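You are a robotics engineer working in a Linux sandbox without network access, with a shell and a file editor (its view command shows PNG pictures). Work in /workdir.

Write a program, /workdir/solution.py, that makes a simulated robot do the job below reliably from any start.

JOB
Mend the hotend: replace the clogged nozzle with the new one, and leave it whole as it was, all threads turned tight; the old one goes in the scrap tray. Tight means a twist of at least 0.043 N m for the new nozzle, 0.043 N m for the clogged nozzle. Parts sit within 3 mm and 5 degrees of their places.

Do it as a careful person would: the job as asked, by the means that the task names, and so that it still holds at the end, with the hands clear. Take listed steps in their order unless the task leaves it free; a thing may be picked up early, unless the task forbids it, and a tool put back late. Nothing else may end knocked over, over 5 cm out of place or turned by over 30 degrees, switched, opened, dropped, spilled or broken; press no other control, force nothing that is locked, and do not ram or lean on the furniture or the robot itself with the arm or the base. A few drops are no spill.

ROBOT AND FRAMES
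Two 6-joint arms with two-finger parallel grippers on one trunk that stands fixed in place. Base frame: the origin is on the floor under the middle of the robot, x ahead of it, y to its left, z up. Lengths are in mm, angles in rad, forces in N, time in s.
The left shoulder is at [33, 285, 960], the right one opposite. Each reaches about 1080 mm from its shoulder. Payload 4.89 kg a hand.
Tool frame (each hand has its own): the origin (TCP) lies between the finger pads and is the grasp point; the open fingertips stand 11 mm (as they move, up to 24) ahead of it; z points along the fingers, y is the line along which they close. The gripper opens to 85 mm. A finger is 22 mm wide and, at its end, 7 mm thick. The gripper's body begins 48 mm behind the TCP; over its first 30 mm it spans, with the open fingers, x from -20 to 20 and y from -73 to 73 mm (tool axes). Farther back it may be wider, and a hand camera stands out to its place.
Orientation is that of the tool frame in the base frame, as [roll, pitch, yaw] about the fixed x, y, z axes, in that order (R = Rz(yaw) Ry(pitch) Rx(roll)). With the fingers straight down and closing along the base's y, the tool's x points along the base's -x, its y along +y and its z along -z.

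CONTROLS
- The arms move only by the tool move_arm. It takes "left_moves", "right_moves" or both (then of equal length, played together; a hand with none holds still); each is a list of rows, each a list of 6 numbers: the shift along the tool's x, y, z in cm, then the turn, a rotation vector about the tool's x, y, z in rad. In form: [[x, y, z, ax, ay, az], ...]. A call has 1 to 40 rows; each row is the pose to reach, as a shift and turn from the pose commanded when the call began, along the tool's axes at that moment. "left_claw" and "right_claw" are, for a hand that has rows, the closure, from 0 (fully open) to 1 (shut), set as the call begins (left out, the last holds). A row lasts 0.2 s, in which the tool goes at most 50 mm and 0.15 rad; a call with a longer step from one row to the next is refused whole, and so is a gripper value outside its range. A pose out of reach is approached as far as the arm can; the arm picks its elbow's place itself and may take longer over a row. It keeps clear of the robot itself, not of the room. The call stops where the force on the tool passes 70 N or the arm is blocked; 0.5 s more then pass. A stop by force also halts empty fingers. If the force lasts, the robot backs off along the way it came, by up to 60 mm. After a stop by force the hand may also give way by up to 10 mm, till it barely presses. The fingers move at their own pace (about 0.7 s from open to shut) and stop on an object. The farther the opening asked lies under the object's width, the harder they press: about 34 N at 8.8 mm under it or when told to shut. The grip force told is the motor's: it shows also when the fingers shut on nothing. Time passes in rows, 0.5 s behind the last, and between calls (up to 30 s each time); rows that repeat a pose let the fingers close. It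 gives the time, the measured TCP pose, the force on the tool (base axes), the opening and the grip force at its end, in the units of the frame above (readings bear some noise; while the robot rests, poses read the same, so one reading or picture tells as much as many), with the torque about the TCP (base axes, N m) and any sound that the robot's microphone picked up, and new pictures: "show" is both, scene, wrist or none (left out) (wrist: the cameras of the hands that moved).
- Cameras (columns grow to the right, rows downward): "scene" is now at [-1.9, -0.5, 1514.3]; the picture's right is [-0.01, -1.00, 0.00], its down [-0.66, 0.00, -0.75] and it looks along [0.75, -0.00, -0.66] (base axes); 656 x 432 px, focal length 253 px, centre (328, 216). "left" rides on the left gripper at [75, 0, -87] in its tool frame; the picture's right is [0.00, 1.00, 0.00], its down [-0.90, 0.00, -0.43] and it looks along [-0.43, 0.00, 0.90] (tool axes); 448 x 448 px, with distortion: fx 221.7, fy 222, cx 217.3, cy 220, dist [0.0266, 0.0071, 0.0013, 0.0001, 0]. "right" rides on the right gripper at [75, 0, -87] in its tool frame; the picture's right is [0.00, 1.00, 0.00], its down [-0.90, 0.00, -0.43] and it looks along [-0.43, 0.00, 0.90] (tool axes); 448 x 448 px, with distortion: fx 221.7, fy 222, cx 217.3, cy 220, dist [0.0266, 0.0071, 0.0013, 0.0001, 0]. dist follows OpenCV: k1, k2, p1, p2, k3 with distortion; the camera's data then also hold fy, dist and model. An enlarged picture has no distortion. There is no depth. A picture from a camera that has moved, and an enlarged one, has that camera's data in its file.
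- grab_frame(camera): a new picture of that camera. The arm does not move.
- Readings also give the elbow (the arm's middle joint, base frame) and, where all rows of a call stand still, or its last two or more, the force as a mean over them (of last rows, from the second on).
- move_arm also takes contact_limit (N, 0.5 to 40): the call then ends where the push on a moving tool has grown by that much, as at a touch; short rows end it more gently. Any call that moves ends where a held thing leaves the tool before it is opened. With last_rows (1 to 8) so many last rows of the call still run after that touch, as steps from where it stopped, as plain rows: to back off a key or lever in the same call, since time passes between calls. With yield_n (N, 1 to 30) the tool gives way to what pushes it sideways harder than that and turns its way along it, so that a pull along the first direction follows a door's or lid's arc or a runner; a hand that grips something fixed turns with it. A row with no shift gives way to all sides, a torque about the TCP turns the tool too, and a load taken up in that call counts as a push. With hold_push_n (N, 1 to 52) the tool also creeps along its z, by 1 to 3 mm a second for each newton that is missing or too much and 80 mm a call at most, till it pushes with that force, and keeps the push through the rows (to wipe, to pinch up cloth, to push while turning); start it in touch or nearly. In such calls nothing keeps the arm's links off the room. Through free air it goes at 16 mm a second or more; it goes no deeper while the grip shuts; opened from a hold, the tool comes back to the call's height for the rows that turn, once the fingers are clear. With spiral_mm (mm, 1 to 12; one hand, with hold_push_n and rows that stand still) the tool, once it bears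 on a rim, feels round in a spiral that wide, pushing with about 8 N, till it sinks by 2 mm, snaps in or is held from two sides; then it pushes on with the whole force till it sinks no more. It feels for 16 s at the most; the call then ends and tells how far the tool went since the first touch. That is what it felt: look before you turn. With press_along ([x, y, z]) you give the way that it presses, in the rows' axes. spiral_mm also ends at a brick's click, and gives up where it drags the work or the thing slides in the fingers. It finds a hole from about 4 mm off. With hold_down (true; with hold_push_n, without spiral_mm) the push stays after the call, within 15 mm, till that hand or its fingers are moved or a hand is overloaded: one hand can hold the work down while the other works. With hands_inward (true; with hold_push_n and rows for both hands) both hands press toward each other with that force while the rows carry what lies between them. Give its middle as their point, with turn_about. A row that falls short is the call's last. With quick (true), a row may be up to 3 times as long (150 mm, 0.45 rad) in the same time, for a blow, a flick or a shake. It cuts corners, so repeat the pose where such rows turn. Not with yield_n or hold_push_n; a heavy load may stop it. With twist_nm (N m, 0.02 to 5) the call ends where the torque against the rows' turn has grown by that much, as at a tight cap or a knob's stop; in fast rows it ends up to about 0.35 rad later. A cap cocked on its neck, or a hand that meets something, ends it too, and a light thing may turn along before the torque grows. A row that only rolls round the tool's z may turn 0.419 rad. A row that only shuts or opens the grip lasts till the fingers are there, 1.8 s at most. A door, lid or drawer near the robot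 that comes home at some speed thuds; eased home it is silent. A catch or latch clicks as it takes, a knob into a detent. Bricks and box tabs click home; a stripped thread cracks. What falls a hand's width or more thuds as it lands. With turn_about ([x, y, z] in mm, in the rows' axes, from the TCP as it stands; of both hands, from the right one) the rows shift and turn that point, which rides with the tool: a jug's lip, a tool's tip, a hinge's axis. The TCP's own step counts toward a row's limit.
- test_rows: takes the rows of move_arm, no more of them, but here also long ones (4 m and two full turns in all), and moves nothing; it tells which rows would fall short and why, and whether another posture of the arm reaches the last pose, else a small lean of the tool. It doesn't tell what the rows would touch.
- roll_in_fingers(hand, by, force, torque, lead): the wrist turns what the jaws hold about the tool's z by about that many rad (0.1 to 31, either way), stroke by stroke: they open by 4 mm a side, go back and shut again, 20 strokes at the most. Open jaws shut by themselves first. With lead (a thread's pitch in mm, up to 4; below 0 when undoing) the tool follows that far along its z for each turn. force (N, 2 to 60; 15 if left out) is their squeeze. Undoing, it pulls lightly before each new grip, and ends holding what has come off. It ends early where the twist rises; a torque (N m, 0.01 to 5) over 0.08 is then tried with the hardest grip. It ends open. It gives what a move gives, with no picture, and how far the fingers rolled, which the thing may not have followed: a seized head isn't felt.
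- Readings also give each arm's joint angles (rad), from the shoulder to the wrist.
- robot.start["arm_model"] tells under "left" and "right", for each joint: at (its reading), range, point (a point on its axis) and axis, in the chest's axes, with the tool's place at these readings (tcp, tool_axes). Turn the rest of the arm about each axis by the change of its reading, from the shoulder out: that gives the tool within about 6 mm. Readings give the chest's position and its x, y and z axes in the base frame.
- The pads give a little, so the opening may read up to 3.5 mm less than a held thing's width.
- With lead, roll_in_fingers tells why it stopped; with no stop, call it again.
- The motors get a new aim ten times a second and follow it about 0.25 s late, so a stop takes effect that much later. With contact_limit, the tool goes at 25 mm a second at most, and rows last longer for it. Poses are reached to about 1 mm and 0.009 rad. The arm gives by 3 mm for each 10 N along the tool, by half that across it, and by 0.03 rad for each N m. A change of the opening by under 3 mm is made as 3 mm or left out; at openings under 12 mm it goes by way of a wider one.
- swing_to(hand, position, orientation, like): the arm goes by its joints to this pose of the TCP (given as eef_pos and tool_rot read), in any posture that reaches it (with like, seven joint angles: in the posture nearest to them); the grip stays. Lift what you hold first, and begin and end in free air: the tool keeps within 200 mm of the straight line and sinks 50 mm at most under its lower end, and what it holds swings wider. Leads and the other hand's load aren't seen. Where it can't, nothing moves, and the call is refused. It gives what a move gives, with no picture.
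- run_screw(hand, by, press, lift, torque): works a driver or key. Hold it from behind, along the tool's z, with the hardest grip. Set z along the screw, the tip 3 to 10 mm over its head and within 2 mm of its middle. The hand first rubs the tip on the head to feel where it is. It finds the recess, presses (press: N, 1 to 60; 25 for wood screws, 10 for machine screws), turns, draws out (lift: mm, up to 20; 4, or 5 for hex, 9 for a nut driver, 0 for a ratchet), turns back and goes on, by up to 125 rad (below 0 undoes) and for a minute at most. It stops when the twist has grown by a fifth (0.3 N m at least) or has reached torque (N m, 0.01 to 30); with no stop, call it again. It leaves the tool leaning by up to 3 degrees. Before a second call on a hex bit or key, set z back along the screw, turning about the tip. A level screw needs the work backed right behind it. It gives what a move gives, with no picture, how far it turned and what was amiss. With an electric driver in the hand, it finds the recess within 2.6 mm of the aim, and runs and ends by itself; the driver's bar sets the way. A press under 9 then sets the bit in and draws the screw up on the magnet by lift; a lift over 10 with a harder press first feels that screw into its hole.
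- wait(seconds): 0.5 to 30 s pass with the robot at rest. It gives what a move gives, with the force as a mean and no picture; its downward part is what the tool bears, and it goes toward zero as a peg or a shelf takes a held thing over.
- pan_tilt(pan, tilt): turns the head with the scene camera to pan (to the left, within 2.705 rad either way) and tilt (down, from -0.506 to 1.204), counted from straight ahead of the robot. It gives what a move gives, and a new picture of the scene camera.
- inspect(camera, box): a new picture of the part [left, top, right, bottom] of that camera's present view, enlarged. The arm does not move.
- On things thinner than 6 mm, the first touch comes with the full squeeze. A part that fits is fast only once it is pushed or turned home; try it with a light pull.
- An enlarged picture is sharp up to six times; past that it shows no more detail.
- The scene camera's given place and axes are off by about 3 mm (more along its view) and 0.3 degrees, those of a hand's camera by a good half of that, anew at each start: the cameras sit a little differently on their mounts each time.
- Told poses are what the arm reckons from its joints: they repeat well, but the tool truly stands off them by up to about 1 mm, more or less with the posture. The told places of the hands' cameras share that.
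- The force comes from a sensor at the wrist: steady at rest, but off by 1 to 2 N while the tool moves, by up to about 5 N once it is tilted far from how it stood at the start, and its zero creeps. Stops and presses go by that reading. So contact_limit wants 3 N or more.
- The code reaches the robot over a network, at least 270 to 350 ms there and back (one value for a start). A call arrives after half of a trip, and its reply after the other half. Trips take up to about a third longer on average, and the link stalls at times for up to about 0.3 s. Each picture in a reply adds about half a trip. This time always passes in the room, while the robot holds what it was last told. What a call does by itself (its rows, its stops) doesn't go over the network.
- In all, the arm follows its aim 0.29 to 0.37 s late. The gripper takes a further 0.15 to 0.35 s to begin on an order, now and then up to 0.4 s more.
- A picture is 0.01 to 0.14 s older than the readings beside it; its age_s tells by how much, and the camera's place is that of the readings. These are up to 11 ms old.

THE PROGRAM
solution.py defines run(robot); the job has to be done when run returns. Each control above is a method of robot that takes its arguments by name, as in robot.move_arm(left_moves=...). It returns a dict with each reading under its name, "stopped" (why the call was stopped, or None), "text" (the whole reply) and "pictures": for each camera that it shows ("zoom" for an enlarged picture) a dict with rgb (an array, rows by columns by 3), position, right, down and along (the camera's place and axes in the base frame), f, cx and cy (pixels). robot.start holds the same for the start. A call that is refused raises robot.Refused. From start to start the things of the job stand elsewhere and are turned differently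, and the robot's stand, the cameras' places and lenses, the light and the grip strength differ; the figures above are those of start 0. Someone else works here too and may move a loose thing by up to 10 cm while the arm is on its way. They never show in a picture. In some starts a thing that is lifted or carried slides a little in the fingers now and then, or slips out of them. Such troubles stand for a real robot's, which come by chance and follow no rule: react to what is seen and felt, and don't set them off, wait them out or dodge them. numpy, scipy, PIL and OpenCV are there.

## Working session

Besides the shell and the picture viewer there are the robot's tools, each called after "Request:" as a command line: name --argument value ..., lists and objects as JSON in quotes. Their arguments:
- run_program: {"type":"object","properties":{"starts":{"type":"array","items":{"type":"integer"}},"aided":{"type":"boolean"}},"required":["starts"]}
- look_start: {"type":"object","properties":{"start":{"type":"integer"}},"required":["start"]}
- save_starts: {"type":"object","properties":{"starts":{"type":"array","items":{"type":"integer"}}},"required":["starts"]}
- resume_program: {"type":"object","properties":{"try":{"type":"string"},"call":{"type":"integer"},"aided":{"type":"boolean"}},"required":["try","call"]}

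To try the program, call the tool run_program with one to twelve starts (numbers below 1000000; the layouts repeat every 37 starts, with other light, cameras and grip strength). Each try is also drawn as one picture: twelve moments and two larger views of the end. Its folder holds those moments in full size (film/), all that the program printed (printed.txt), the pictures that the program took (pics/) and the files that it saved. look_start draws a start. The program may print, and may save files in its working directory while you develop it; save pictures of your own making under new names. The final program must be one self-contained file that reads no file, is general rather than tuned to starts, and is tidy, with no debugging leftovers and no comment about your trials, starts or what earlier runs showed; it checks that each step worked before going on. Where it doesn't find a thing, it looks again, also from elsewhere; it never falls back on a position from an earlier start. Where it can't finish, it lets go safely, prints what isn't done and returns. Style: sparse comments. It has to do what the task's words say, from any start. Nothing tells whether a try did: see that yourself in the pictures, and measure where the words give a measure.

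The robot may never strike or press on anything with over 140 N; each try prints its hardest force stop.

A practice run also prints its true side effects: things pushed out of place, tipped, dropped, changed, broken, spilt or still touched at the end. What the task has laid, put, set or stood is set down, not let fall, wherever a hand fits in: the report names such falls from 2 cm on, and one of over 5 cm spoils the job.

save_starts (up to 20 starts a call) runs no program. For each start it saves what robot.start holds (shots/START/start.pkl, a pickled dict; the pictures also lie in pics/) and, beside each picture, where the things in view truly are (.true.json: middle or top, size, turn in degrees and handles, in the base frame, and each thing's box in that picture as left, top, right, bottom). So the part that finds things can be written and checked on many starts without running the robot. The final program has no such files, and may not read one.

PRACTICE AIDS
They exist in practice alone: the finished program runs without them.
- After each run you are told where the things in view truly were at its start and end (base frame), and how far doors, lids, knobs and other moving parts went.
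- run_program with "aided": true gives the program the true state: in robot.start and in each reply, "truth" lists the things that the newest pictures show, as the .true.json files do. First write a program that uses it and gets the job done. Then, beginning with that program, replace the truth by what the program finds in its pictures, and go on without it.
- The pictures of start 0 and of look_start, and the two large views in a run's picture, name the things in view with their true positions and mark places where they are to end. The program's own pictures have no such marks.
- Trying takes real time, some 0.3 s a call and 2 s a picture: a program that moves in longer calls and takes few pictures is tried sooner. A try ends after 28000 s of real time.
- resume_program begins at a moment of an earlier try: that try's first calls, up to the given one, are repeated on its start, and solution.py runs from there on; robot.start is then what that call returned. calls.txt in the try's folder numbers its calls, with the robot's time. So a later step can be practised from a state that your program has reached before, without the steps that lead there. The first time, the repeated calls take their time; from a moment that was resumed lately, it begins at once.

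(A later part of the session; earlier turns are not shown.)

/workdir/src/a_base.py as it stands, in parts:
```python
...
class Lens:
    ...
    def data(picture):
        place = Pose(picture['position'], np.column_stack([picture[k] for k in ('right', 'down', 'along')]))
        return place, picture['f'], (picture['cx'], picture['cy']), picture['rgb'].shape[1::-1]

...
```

```bash
cd /workdir && ls && cat src/a_base.py && cat src/dev.py
```

```text
kin.py
lib0.py
mont.py
pics
runs
shots
solution.py
src
start0
tr.py
"""Replace the clogged nozzle of a hotend. Lengths in mm, angles in rad, base frame."""
import itertools

import cv2
import numpy as np
from scipy.ndimage import map_coordinates
from scipy.optimize import minimize
from scipy.spatial.transform import Rotation

X, Y, UP = np.eye(3)
DEG = np.pi / 180
WIDEST = 85.3


class Trouble(Exception):
    """A step did not work out; it may be tried again after a new look."""


# ---------------------------------------------------------------- geometry

def unit(v):
    return np.asarray(v, float) / np.linalg.norm(v)


def heading(angle):
    return np.array([np.cos(angle), np.sin(angle), 0.0])


def bearing(v):
    return np.arctan2(v[1], v[0])


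def turn(axis, angle):
    x, y, z = unit(axis)
    k = np.array([[0, -z, y], [z, 0, -x], [-y, x, 0]])
    return np.eye(3) + np.sin(angle) * k + (1 - np.cos(angle)) * k @ k


def angle_between(a, b):
    return np.linalg.norm(Rotation.from_matrix(a.T @ b).as_rotvec())


def pointing(way=0.0, tilt=0.0, roll=0.0):
    """Tool axes: fingers down, tipped by tilt toward the heading way, camera trailing if not rolled."""
    return turn(UP, way) @ turn(Y, -tilt) @ np.diag([-1.0, 1.0, -1.0]) @ turn(UP, roll)


def box(x, y, z):
    return np.array(list(itertools.product(x, y, z)), float)


def prism(half_x, half_y, z, corner=0.0):
    outline = [(sx * (half_x - a), sy * (half_y - b)) for sx in (-1, 1) for sy in (-1, 1)
               for a, b in ((corner, 0), (0, corner))]
    return np.array([(x, y, h) for x, y in outline for h in z], float)


def lathe(*rings, n=20):
    """Corner points of a solid of revolution about z, from (z, radius) pairs."""
    a = np.arange(n) * 2 * np.pi / n
    return np.vstack([np.column_stack([r * np.cos(a), r * np.sin(a), np.full(n, z)]) for z, r in rings])


class Pose:
    def __init__(self, p, R):
        self.p, self.R = np.array(p, float), np.array(R, float)

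    def __matmul__(self, other):
        if isinstance(other, Pose):
            return Pose(self.p + self.R @ other.p, self.R @ other.R)
        return np.asarray(other, float) @ self.R.T + self.p

    def __add__(self, shift):
        return Pose(self.p + shift, self.R)

    def inverse(self):
        return Pose(-self.R.T @ self.p, self.R.T)


# ---------------------------------------------------------------- the robot

def fingertip(opening):
    """How far the fingertips stand ahead of the TCP."""
    return np.interp(opening, [13, 27, 43, 60, 75, WIDEST], [24, 23.5, 22.1, 19.2, 15, 11])


def hand_boxes(opening):
    """The hand as boxes in the tool frame; the first two are the finger pads."""
    h, t = opening / 2, fingertip(opening)
    bulge = np.interp(opening, [0, WIDEST], [63, 74])
    one_side = [((-11, 11), (h, h + 7.5), (t - 38, t)),
                ((-9, 9), (h + 7, h + 13), (t - 45, t - 5)),
                ((-14, 14), (h, h + 27), (t - 60, t - 42)),
                ((-20, 20), (0, (h + 27 + bulge) / 2), (-50, t - 52)),
                ((-20, 20), (0, bulge), (-95, -48))]
    sides = [(x, (y[0], y[1]) if s > 0 else (-y[1], -y[0]), z) for x, y, z in one_side for s in (1, -1)]
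    return sides + [((-38, 38), (-42, 42), (-200, -78)), ((38, 102), (-15, 15), (-125, -80)),
                    ((-50, 50), (-50, 50), (-290, -200))]


class Linkage:
    """Closed-form kinematics of one arm, elbow up."""

    def __init__(self, start, side):
        model = start['arm_model'][side]
        point, tcp = np.array(model['point'], float), np.array(model['tcp'], float)
        across, z = unit(model['axis'][1]), np.array(model['tool_axes'], float)[2]
        self.sign = 1.0 if side == 'left' else -1.0
        self.base = point[0] + start['chest position']
        self.upper, self.fore = (np.linalg.norm(np.cross(point[b] - point[a], across)) for a, b in ((1, 3), (3, 4)))
        self.offset = (point[6] - point[0]) @ across
        self.hand = (tcp - point[5]) @ z
        self.wrist = np.linalg.norm(tcp - z * self.hand - point[5])
        self.limits = np.delete(np.array(model['range'], float), 2, axis=0)

    def joints(self, pose, spare=0.12):
        """Joint angles for a tool pose, or None where a joint has less than spare left."""
        x, z = pose.R[:, 0], pose.R[:, 2]
        w = pose.p - self.hand * z - self.base
        if np.hypot(w[0], w[1]) < 250:
            return None
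        head = bearing(w) - np.arcsin(self.offset / np.hypot(w[0], w[1]))
        out, across = heading(head), heading(head + np.pi / 2)
        if abs(z @ across) > 0.95:
            return None
        link = unit(np.cross(z, across))
        end = w - self.wrist * link
        r, h = end @ out, end[2]
        c = (r * r + h * h - self.upper ** 2 - self.fore ** 2) / (2 * self.upper * self.fore)
        if abs(c) > 1:
            return None
        elbow = np.arccos(c)
        lift = np.arctan2(r, h) - np.arctan2(self.fore * np.sin(elbow), self.upper + self.fore * c)
        q = np.array([-self.sign * head, lift, elbow, lift + elbow + np.arctan2(link[2], link @ out),
                      np.pi / 2 + self.sign * np.arcsin(z @ across),
                      np.arctan2(self.sign * np.cross(link, x) @ z, -link @ x)])
        return q if np.all(q > self.limits[:, 0] + spare) and np.all(q < self.limits[:, 1] - spare) else None

    def pose(self, q):
        out, across = heading(-self.sign * q[0]), heading(-self.sign * q[0] + np.pi / 2)
        upper, fore, link = (out * np.sin(a) + UP * np.cos(a)
                             for a in (q[1], q[1] + q[2], q[1] + q[2] - q[3] + np.pi / 2))
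        z = np.cross(across, link) * np.sin(q[4]) - self.sign * across * np.cos(q[4])
        x = turn(z, -self.sign * q[5]) @ -link
        p = self.base + self.upper * upper + self.fore * fore + self.offset * across + self.wrist * link + self.hand * z
        return Pose(p, np.column_stack([x, np.cross(z, x), z]))

    def raised(self, q, height):
        """The same tool orientation about that much higher, by the shoulder alone."""
        a = height / (self.upper * np.sin(q[1]) + self.fore * np.sin(q[1] + q[2]))
        return q - a * np.array([0, 1, 0, 1, 0, 0])


class Lens:
    def __init__(self, place, f, centre, size):
        self.place, self.f, self.centre, self.size = place, f, np.array(centre, float), np.array(size)

    @staticmethod
    def data(picture):
        place = Pose(picture['position'], np.column_stack([picture[k] for k in ('right', 'down', 'along')]))
        return place, picture['f'], (picture['cx'], picture['cy']), picture['rgb'].shape[1::-1]

    def project(self, points):
        c = (np.asarray(points, float) - self.place.p) @ self.place.R
        return c[..., :2] / np.maximum(c[..., 2:], 1.0) * self.f + self.centre

    def ground(self, pixels, z):
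        """Where the rays of these pixels meet the level z."""
        d = (np.asarray(pixels, float) - self.centre) / self.f
        rays = d @ self.place.R[:, :2].T + self.place.R[:, 2]
        return self.place.p + rays * (z - self.place.p[2]) / np.minimum(rays[..., 2:], -1e-3)

    def scale(self, point):
        """Pixels to the mm at a point."""
        return self.f / max((point - self.place.p) @ self.place.R[:, 2], 1.0)

    def window(self, point, radius):
        """The box, shaped like the picture, that shows a ball round the point."""
        half = self.size / self.size.min() * np.clip(radius * self.scale(point), self.size.min() / 12, self.size.min() / 2)
        middle = np.clip(self.project(point), half, self.size - half)
        return [int(round(v)) for v in (*(middle - half), *(middle + half))]


class Hand:
    def __init__(self, robot, side):
        self.robot, self.side = robot, side
        self.linkage = Linkage(robot.start, side)
        self.read(robot.start)
        place, *self.optics = Lens.data(robot.start['pictures'][side])
        self.mount = self.pose.inverse() @ place
        self.mount_error = np.zeros(3)
        self.load = None

    def read(self, reply):
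        side = self.side
        self.pose = Pose(reply[side + '_eef_pos'], Rotation.from_euler('xyz', reply[side + '_tool_rot']).as_matrix())
        self.q = np.delete(reply[side + '_joint angles'], 2)
        self.opening = reply[side + '_opening']
        self.squeeze = reply[side + '_grasp_force']
        self.torque = np.array(reply[side + '_torque'])
        self.stopped, self.text = reply['stopped'] or '', reply['text']

    def follow(self, poses, opening=None, **options):
        """Pass through the poses, one a row. Tells why the arm stopped early, if it did."""
        if opening is not None:
            options[self.side + '_claw'] = float(np.clip(1 - opening / WIDEST, 0, 1))
        for i in range(0, len(poses), 40):
            steps = [self.pose.inverse() @ pose for pose in poses[i:i + 40]]
            options[self.side + '_moves'] = [[*map(float, s.p / 10), *map(float, Rotation.from_matrix(s.R).as_rotvec())]
                                             for s in steps]
            self.read(self.robot.move_arm(**options))
            if self.stopped:
                break
        return self.stopped

    def line(self, goal, step=25.0, rest=0, **options):
        shift = goal.p - self.pose.p
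        spin = Rotation.from_matrix(self.pose.R.T @ goal.R).as_rotvec()
        n = int(max(np.linalg.norm(shift) / step, np.linalg.norm(spin) / 0.1)) + 1
        poses = [Pose(self.pose.p + shift * k / n, self.pose.R @ Rotation.from_rotvec(spin * k / n).as_matrix())
                 for k in range(1, n + 1)]
        return self.follow(poses + [goal] * rest, **options)

    def settle(self, goal):
        for _ in range(3):
            if np.linalg.norm(self.pose.p - goal.p) < 0.4 and angle_between(self.pose.R, goal.R) < 0.006:
                break
            self.line(goal, rest=1, contact_limit=8)

    def touch(self, shift, limit=3.0, step=1.5):
        """Move slowly until something is felt. Tells whether it was."""
        return 'force' in self.line(self.pose + shift, step=step, contact_limit=limit)

    def grip(self, opening):
        self.follow([self.pose] * 4, opening=opening)
        return self.opening

    def roll(self, **options):
        self.read(self.robot.roll_in_fingers(hand=self.side, **options))
        return self.stopped

    def picture(self, point, radius):
        window = Lens(self.pose @ self.mount, *self.optics).window(point, radius)
        view = View(self.robot.inspect(camera=self.side, box=window)['pictures']['zoom'])
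        view.place = view.place + self.pose.R @ self.mount_error
        view.tool, view.opening = self.pose, self.opening
        return view


# ---- dev harness
import pickle, sys, time, traceback
np.set_printoptions(precision=2, suppress=True, linewidth=170)
_LOG = open('log.txt', 'w')
def log(*a):
    print(*a, file=_LOG); _LOG.flush()
class _Spy:
    def __init__(s, robot):
        s._r = robot; s.start = robot.start; s.Refused = robot.Refused; s.n = 0; s.truth = robot.start.get('truth', [])
    def __getattr__(s, name):
        fn = getattr(s._r, name)
        def call(**k):
            s.n += 1
            r = fn(**k)
            if 'truth' in r: s.truth = r['truth']
            who = sys._getframe(1); chain = []
            while who and len(chain) < 4: chain.append(who.f_code.co_name); who = who.f_back
            chain = '<'.join(c for c in chain if c not in ('follow', 'line', '_run', 'run'))
            side = k.get('hand') or ('left' if 'left_moves' in k else 'right' if 'right_moves' in k else None)
            if side:
                t = [l[:150] for l in r['text'].split('\n') if not l.startswith(('t:', 'left_', 'right_', 'chest', 'head pan')) and 'joints allow' not in l]
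                t = ['TOUCH' if 'changed by as much as was asked' in l else l for l in t]
                log(f"#{s.n} {r['t']} {side[0].upper()} {chain}", r[side + '_eef_pos'], 'F', r[side + '_contact_force'], 'tz', r[side + '_torque'][2], 'o', r[side + '_opening'], r[side + '_grasp_force'], t or '')
            else:
                log(f"#{s.n} {name} {k.get('camera', '')} {chain}")
            return r
        return call
def _truth(robot, name):
    for t in robot.truth:
        if t['name'] == name: return t
```

```bash
cd /workdir && cat /tmp/collect.py; ls runs; ls runs/016_start1; cat mont.py
```

```text
class View(Lens):
    def __init__(self, picture):
        super().__init__(*Lens.data(picture)); self.rgb=picture['rgb']
def dump(v): return dict(p=v.place.p,R=v.place.R,f=v.f,c=v.centre,rgb=v.rgb,tool=(v.tool.p,v.tool.R) if hasattr(v,'tool') else None,opening=getattr(v,'opening',None))
def go(h,goal,**k):
    q1=h.linkage.joints(goal); q0=h.q
    qs=[q0+(q1-q0)*s for s in np.linspace(0,1,200)]; P=[h.linkage.pose(q) for q in qs]; out=[]; last=h.pose
    for p in P:
        if np.linalg.norm(p.p-last.p)>38 or angle_between(p.R,last.R)>0.115: out.append(p); last=p
    h.follow(out+[goal],**k)
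def look(h,P,dist,pref=None,minz=900):
    best=None
    for tilt in (0,0.25,0.45,0.7):
        for roll in np.arange(-180,180,20)*DEG:
            R=pointing(bearing(P-h.linkage.base),tilt,roll); t=h.mount@(UP*dist); pose=Pose(P-R@t,R)
            q=h.linkage.joints(pose)
            if q is None or pose.p[2]<minz: continue
            d=R@h.mount.R[:,2]
            c=np.linalg.norm(d-(pref if pref is not None else -UP))+0.03*abs(q-h.q).max()
            if best is None or c<best[0]: best=(c,pose)
    go(h,best[1]); return best[1]
def run(robot):
    robot=_Spy(robot); L=Hand(robot,'left'); A=Hand(robot,'right'); D={}
    H=np.array(_truth(robot,'silicone sock')['centre'])
    go(L,Pose([480,450,1020],pointing())); go(A,Pose([480,-570,1020],pointing()))
    r=robot.pan_tilt(pan=0,tilt=0.74); D['wide']=dump(View(r['pictures']['scene']))
    r=robot.pan_tilt(pan=float(bearing(H)),tilt=0.76); sc=View(r['pictures']['scene'])
    D['scene']=dump(View(robot.inspect(camera='scene',box=sc.window(H*[1,1,0]+[20,0,740],200))['pictures']['zoom']))
    T={}
    for h,dy,park in ((L,90,[480,450,1020]),(A,-70,None)):
        P=H*[1,1,0]+[20,dy,740]
        look(h,P,330); D['over_'+h.side]=dump(h.picture(P,260))
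        T.update({t['name']:t for t in robot.truth})
        for s in (1,-1): D[f'finger_{h.side}{s}']=dump(h.picture(h.pose@[4,s*44,3],18))
        pose=look(h,H,190,unit([0.2,0,-1]) if h is A else unit([0.2,-0.5,-1]),minz=860); D['sock_'+h.side]=dump(h.picture(H-UP*15,55))
        if park: go(h,Pose(park,pointing()))
    for k,yaw in enumerate((0,1.5,-2.2)):
        go(A,Pose(H+UP*55,pointing(yaw))); D[f'sock{k}']=dump(A.picture(H,30))
    T.update({t['name']:t for t in robot.truth}); D['truth']=T
    if 'new nozzle' in T:
        N=np.array(T['new nozzle']['centre']); A.line(A.pose+UP*40)
        h=A if N[1]<0 else L
        if h is L: go(A,Pose([480,-570,1020],pointing()))
        look(h,N,240,minz=865); D['nozzle']=dump(h.picture(N,45))
    pickle.dump(D,open('data.pkl','wb'))
002_start1
004_start0
005_start0
006_start0
007_start0
008_start13
008_start15
008_start21
008_start27
008_start36
009_start0
010_start0
011_start0
012_start0
013_start0
014_start0
015_start0
016_start1
016_start10
016_start12
016_start13
016_start2
016_start20
016_start21
016_start26
016_start27
016_start29
016_start36
016_start6
calls.txt
data.pkl
film
film.png
log.txt
pics
printed.txt
solution.py
import sys,glob
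from PIL import Image, ImageDraw
def mont(files,out,cols=4,size=None):
    ims=[Image.open(f).convert('RGB') for f in files]
    if size: ims=[i.resize((size,int(i.height*size/i.width)),Image.LANCZOS) for i in ims]
    w=max(i.width for i in ims);h=max(i.height for i in ims)
    rows=(len(ims)+cols-1)//cols
    M=Image.new('RGB',(w*min(cols,len(ims)),h*rows))
    for k,(i,f) in enumerate(zip(ims,files)):
        ImageDraw.Draw(i).text((3,3),'/'.join(f.split('/')[-3::2]),fill=(255,255,0))
        M.paste(i,(w*(k%cols),h*(k//cols)))
    M.save(out)
if __name__=='__main__':
    mont(sys.argv[4:],sys.argv[1],int(sys.argv[2]),int(sys.argv[3]) or None)
```

```bash
cd /workdir && cat > dl.py <<'E'
import pickle,glob,numpy as np
from PIL import Image,ImageDraw
def load(s): return pickle.load(open(glob.glob(f'runs/016_start{s}/data.pkl')[0],'rb'))
S=[1,13,27,36,21,20,29,6,10,26,12,2]
def sheet(ims,out,cols,w,labels=None):
    ims=[Image.fromarray(np.ascontiguousarray(i)) for i in ims]
    if w: ims=[i.resize((w,int(i.height*w/i.width)),Image.LANCZOS) for i in ims]
    W=max(i.width for i in ims);H=max(i.height for i in ims)
    M=Image.new('RGB',(W*cols,H*((len(ims)+cols-1)//cols)))
    for k,i in enumerate(ims):
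        if labels: ImageDraw.Draw(i).text((3,3),str(labels[k]),fill=(255,255,0))
        M.paste(i,(W*(k%cols),H*(k//cols)))
    M.save(out)
E
python3 - <<'E'
from dl import *
D=load(1)
for k,v in D.items():
    if k!='truth': print(k,v['rgb'].shape,round(v['f']),v['p'].round())
print(D['truth'])
sheet([load(s)['scene']['rgb'] for s in S],'/tmp/m.png',3,600,S)
E
```

```text
wide (432, 656, 3) 278 [  -3.    0. 1513.]
scene (432, 656, 3) 1242 [  -5.  -15. 1511.]
over_left (448, 448, 3) 288 [ 810.  -99. 1064.]
finger_left1 (448, 448, 3) 1333 [ 810.  -99. 1064.]
finger_left-1 (448, 448, 3) 1339 [ 810.  -99. 1064.]
sock_left (448, 448, 3) 829 [807. -73. 983.]
over_right (448, 448, 3) 288 [ 824. -178. 1065.]
finger_right1 (448, 448, 3) 1334 [ 824. -178. 1065.]
finger_right-1 (448, 448, 3) 1334 [ 824. -178. 1065.]
sock_right (448, 448, 3) 836 [ 765. -142.  992.]
sock0 (448, 448, 3) 1213 [ 749. -153.  954.]
sock1 (448, 448, 3) 1213 [ 819. -228.  954.]
sock2 (448, 448, 3) 1213 [868. -91. 954.]
nozzle (448, 448, 3) 1198 [988.  36. 984.]
{'new nozzle': {'name': 'new nozzle', 'centre': [1006.0, 69.0, 746.0], 'size': [13.0, 13.0, 38.0], 'yaw': 155.0, 'tilt': 90, 'foot_top_z': [740.0, 753.0]}, 'silicone sock': {'name': 'silicone sock', 'centre': [823.0, -152.0, 811.0], 'size': [27.0, 23.0, 21.0], 'yaw': -90.0, 'tilt': 0, 'foot_top_z': [801.0, 821.0]}, 'clogged nozzle': {'name': 'clogged nozzle', 'centre': [823.0, -152.0, 807.0], 'size': [13.0, 13.0, 38.0], 'yaw': -90.0, 'tilt': 0, 'foot_top_z': [788.0, 826.0]}, 'scrap': {'name': 'scrap', 'top': [953.0, -292.0, 744.0], 'size': [104.0, 79.0], 'yaw': -114.0}, 'scrap tray': {'name': 'scrap tray', 'centre': [953.0, -292.0, 751.0], 'size': [110.0, 85.0, 22.0], 'yaw': -114.0, 'tilt': 0, 'foot_top_z': [740.0, 762.0]}, 'brown mailer left front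 ear': {'name': 'brown mailer left front ear', 'centre': [704.0, -574.0, 741.0], 'handles': [[708.0, -557.0, 741.0]], 'moves': 'turns', 'axis': [1.0, 0.0, 0.0], 'pivot': [702.0, -597.0, 741.0], 'now': -0.0, 'shut_open': [90.0, 0.0]}, 'brown mailer front wall': {'name': 'brown mailer front wall', 'centre': [703.0, -682.0, 741.0], 'moves': 'turns', 'axis': [0.0, 1.0, 0.0], 'pivot': [732.0, -682.0, 741.0], 'now': 0.0, 'shut_open': [90.0, 0.0]}, 'leaflet': {'name': 'leaflet', 'centre': [1145.0, -196.0, 873.0], 'size': [420.0, 193.0, 265.0], 'yaw': -94.0, 'tilt': 0, 'foot_top_z': [740.0, 1005.0]}, 'bearing pack': {'name': 'bearing pack', 'centre': [783.0, -402.0, 748.0], 'size': [64.0, 38.0, 17.0], 'yaw': -6.0, 'tilt': 0, 'foot_top_z': [740.0, 757.0]}, 'brown mailer left outer wall': {'name': 'brown mailer left outer wall', 'centre': [784.0, -564.0, 741.0], 'moves': 'turns', 'axis': [1.0, 0.0, 0.0], 'pivot': [784.0, -594.0, 741.0], 'now': -0.0, 'shut_open': [90.0, 0.0]}, 'brown mailer left wall top': {'name': 'brown mailer left wall top', 'centre': [784.0, -532.0, 741.0], 'moves': 'turns', 'axis': [1.0, 0.0, 0.0], 'pivot': [784.0, -536.0, 741.0], 'now': 0.0, 'shut_open': [90.0, 0.0]}, 'brown mailer left inner wall': {'name': 'brown mailer left inner wall', 'centre': [784.0, -500.0, 741.0], 'handles': [[784.0, -480.0, 741.0]], 'moves': 'turns', 'axis': [1.0, 0.0, 0.0], 'pivot': [784.0, -529.0, 741.0], 'now': 0.0, 'shut_open': [90.0, 0.0]}, 'brown mailer right front ear': {'name': 'brown mailer right front ear', 'centre': [704.0, -790.0, 741.0], 'handles': [[708.0, -807.0, 741.0]], 'moves': 'turns', 'axis': [-1.0, 0.0, 0.0], 'pivot': [702.0, -767.0, 741.0], 'now': -0.0, 'shut_open': [90.0, 0.0]}, 'brown mailer': {'name': 'brown mailer', 'centre': [784.0, -682.0, 741.0], 'size':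 [176.0, 105.0, 3.0], 'yaw': -90.0, 'tilt': 0, 'foot_top_z': [740.0, 743.0]}, 'brown mailer left back ear': {'name': 'brown mailer left back ear', 'centre': [864.0, -574.0, 741.0], 'handles': [[860.0, -557.0, 741.0]], 'moves': 'turns', 'axis': [1.0, 0.0, 0.0], 'pivot': [866.0, -597.0, 741.0], 'now': 0.0, 'shut_open': [90.0, 0.0]}}
```

View /tmp/m.png

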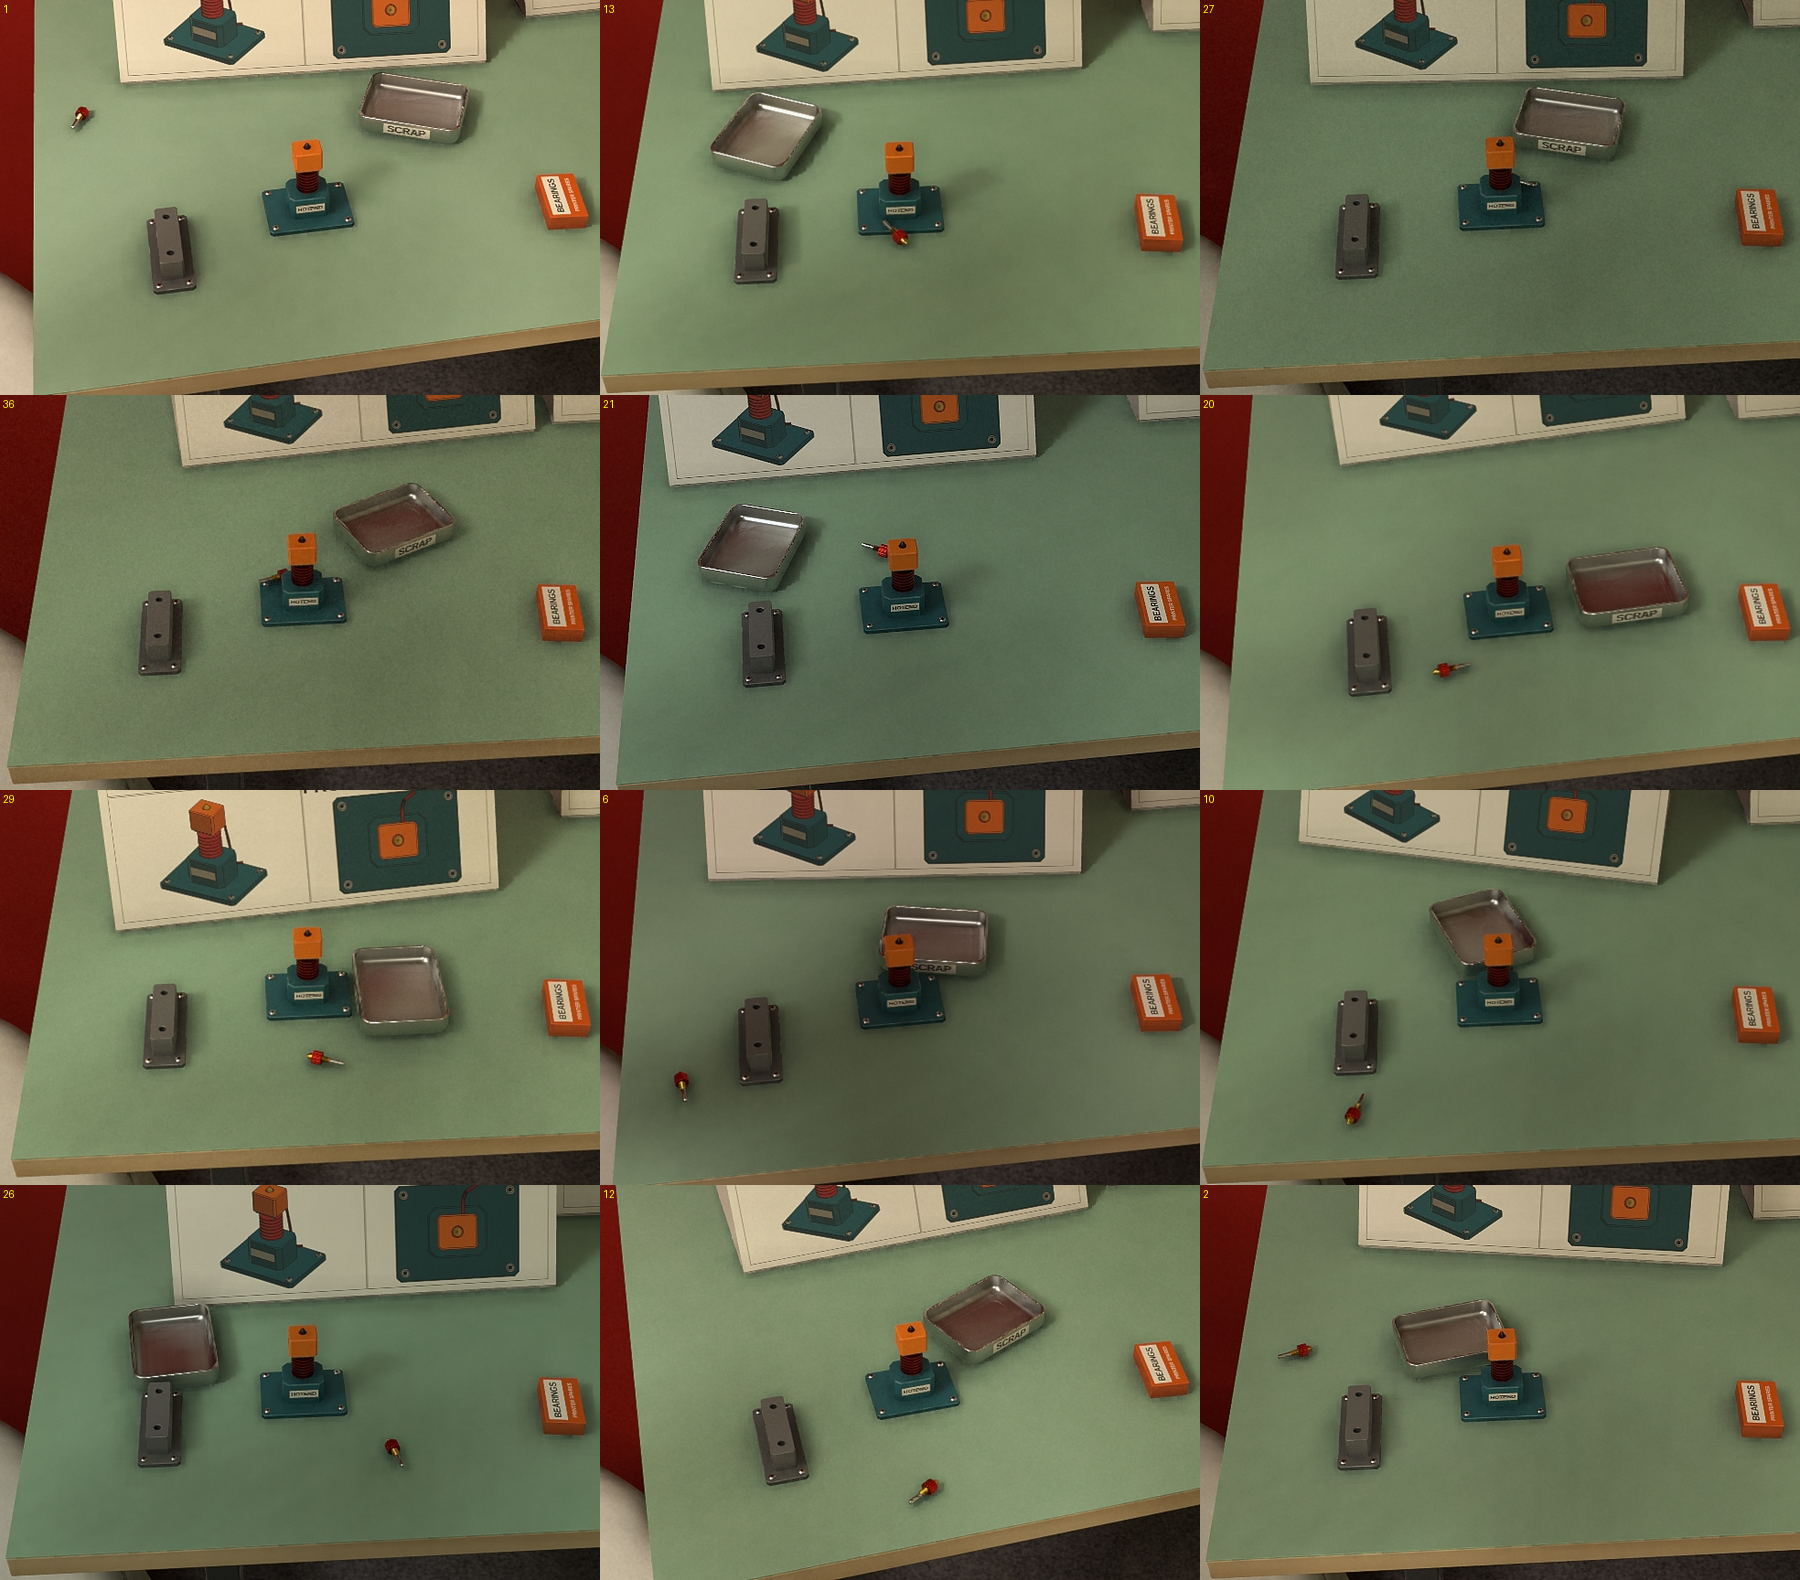

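```bash
cd /workdir && python3 - <<'E'
from dl import *
ims=[];lab=[]
for s in [1,27,6,26]:
    D=load(s)
    for k in ['over_left','over_right','finger_right1','sock_right','sock0']:
        ims.append(D[k]['rgb']);lab.append(f'{s} {k}')
sheet(ims,'/tmp/m.png',5,380,lab)
ims=[];lab=[]
for s in S:
    D=load(s)
    if 'nozzle' in D: ims.append(D['nozzle']['rgb']);lab.append(s)
sheet(ims,'/tmp/m2.png',6,300,lab)
E
```

```text
(no output)
```

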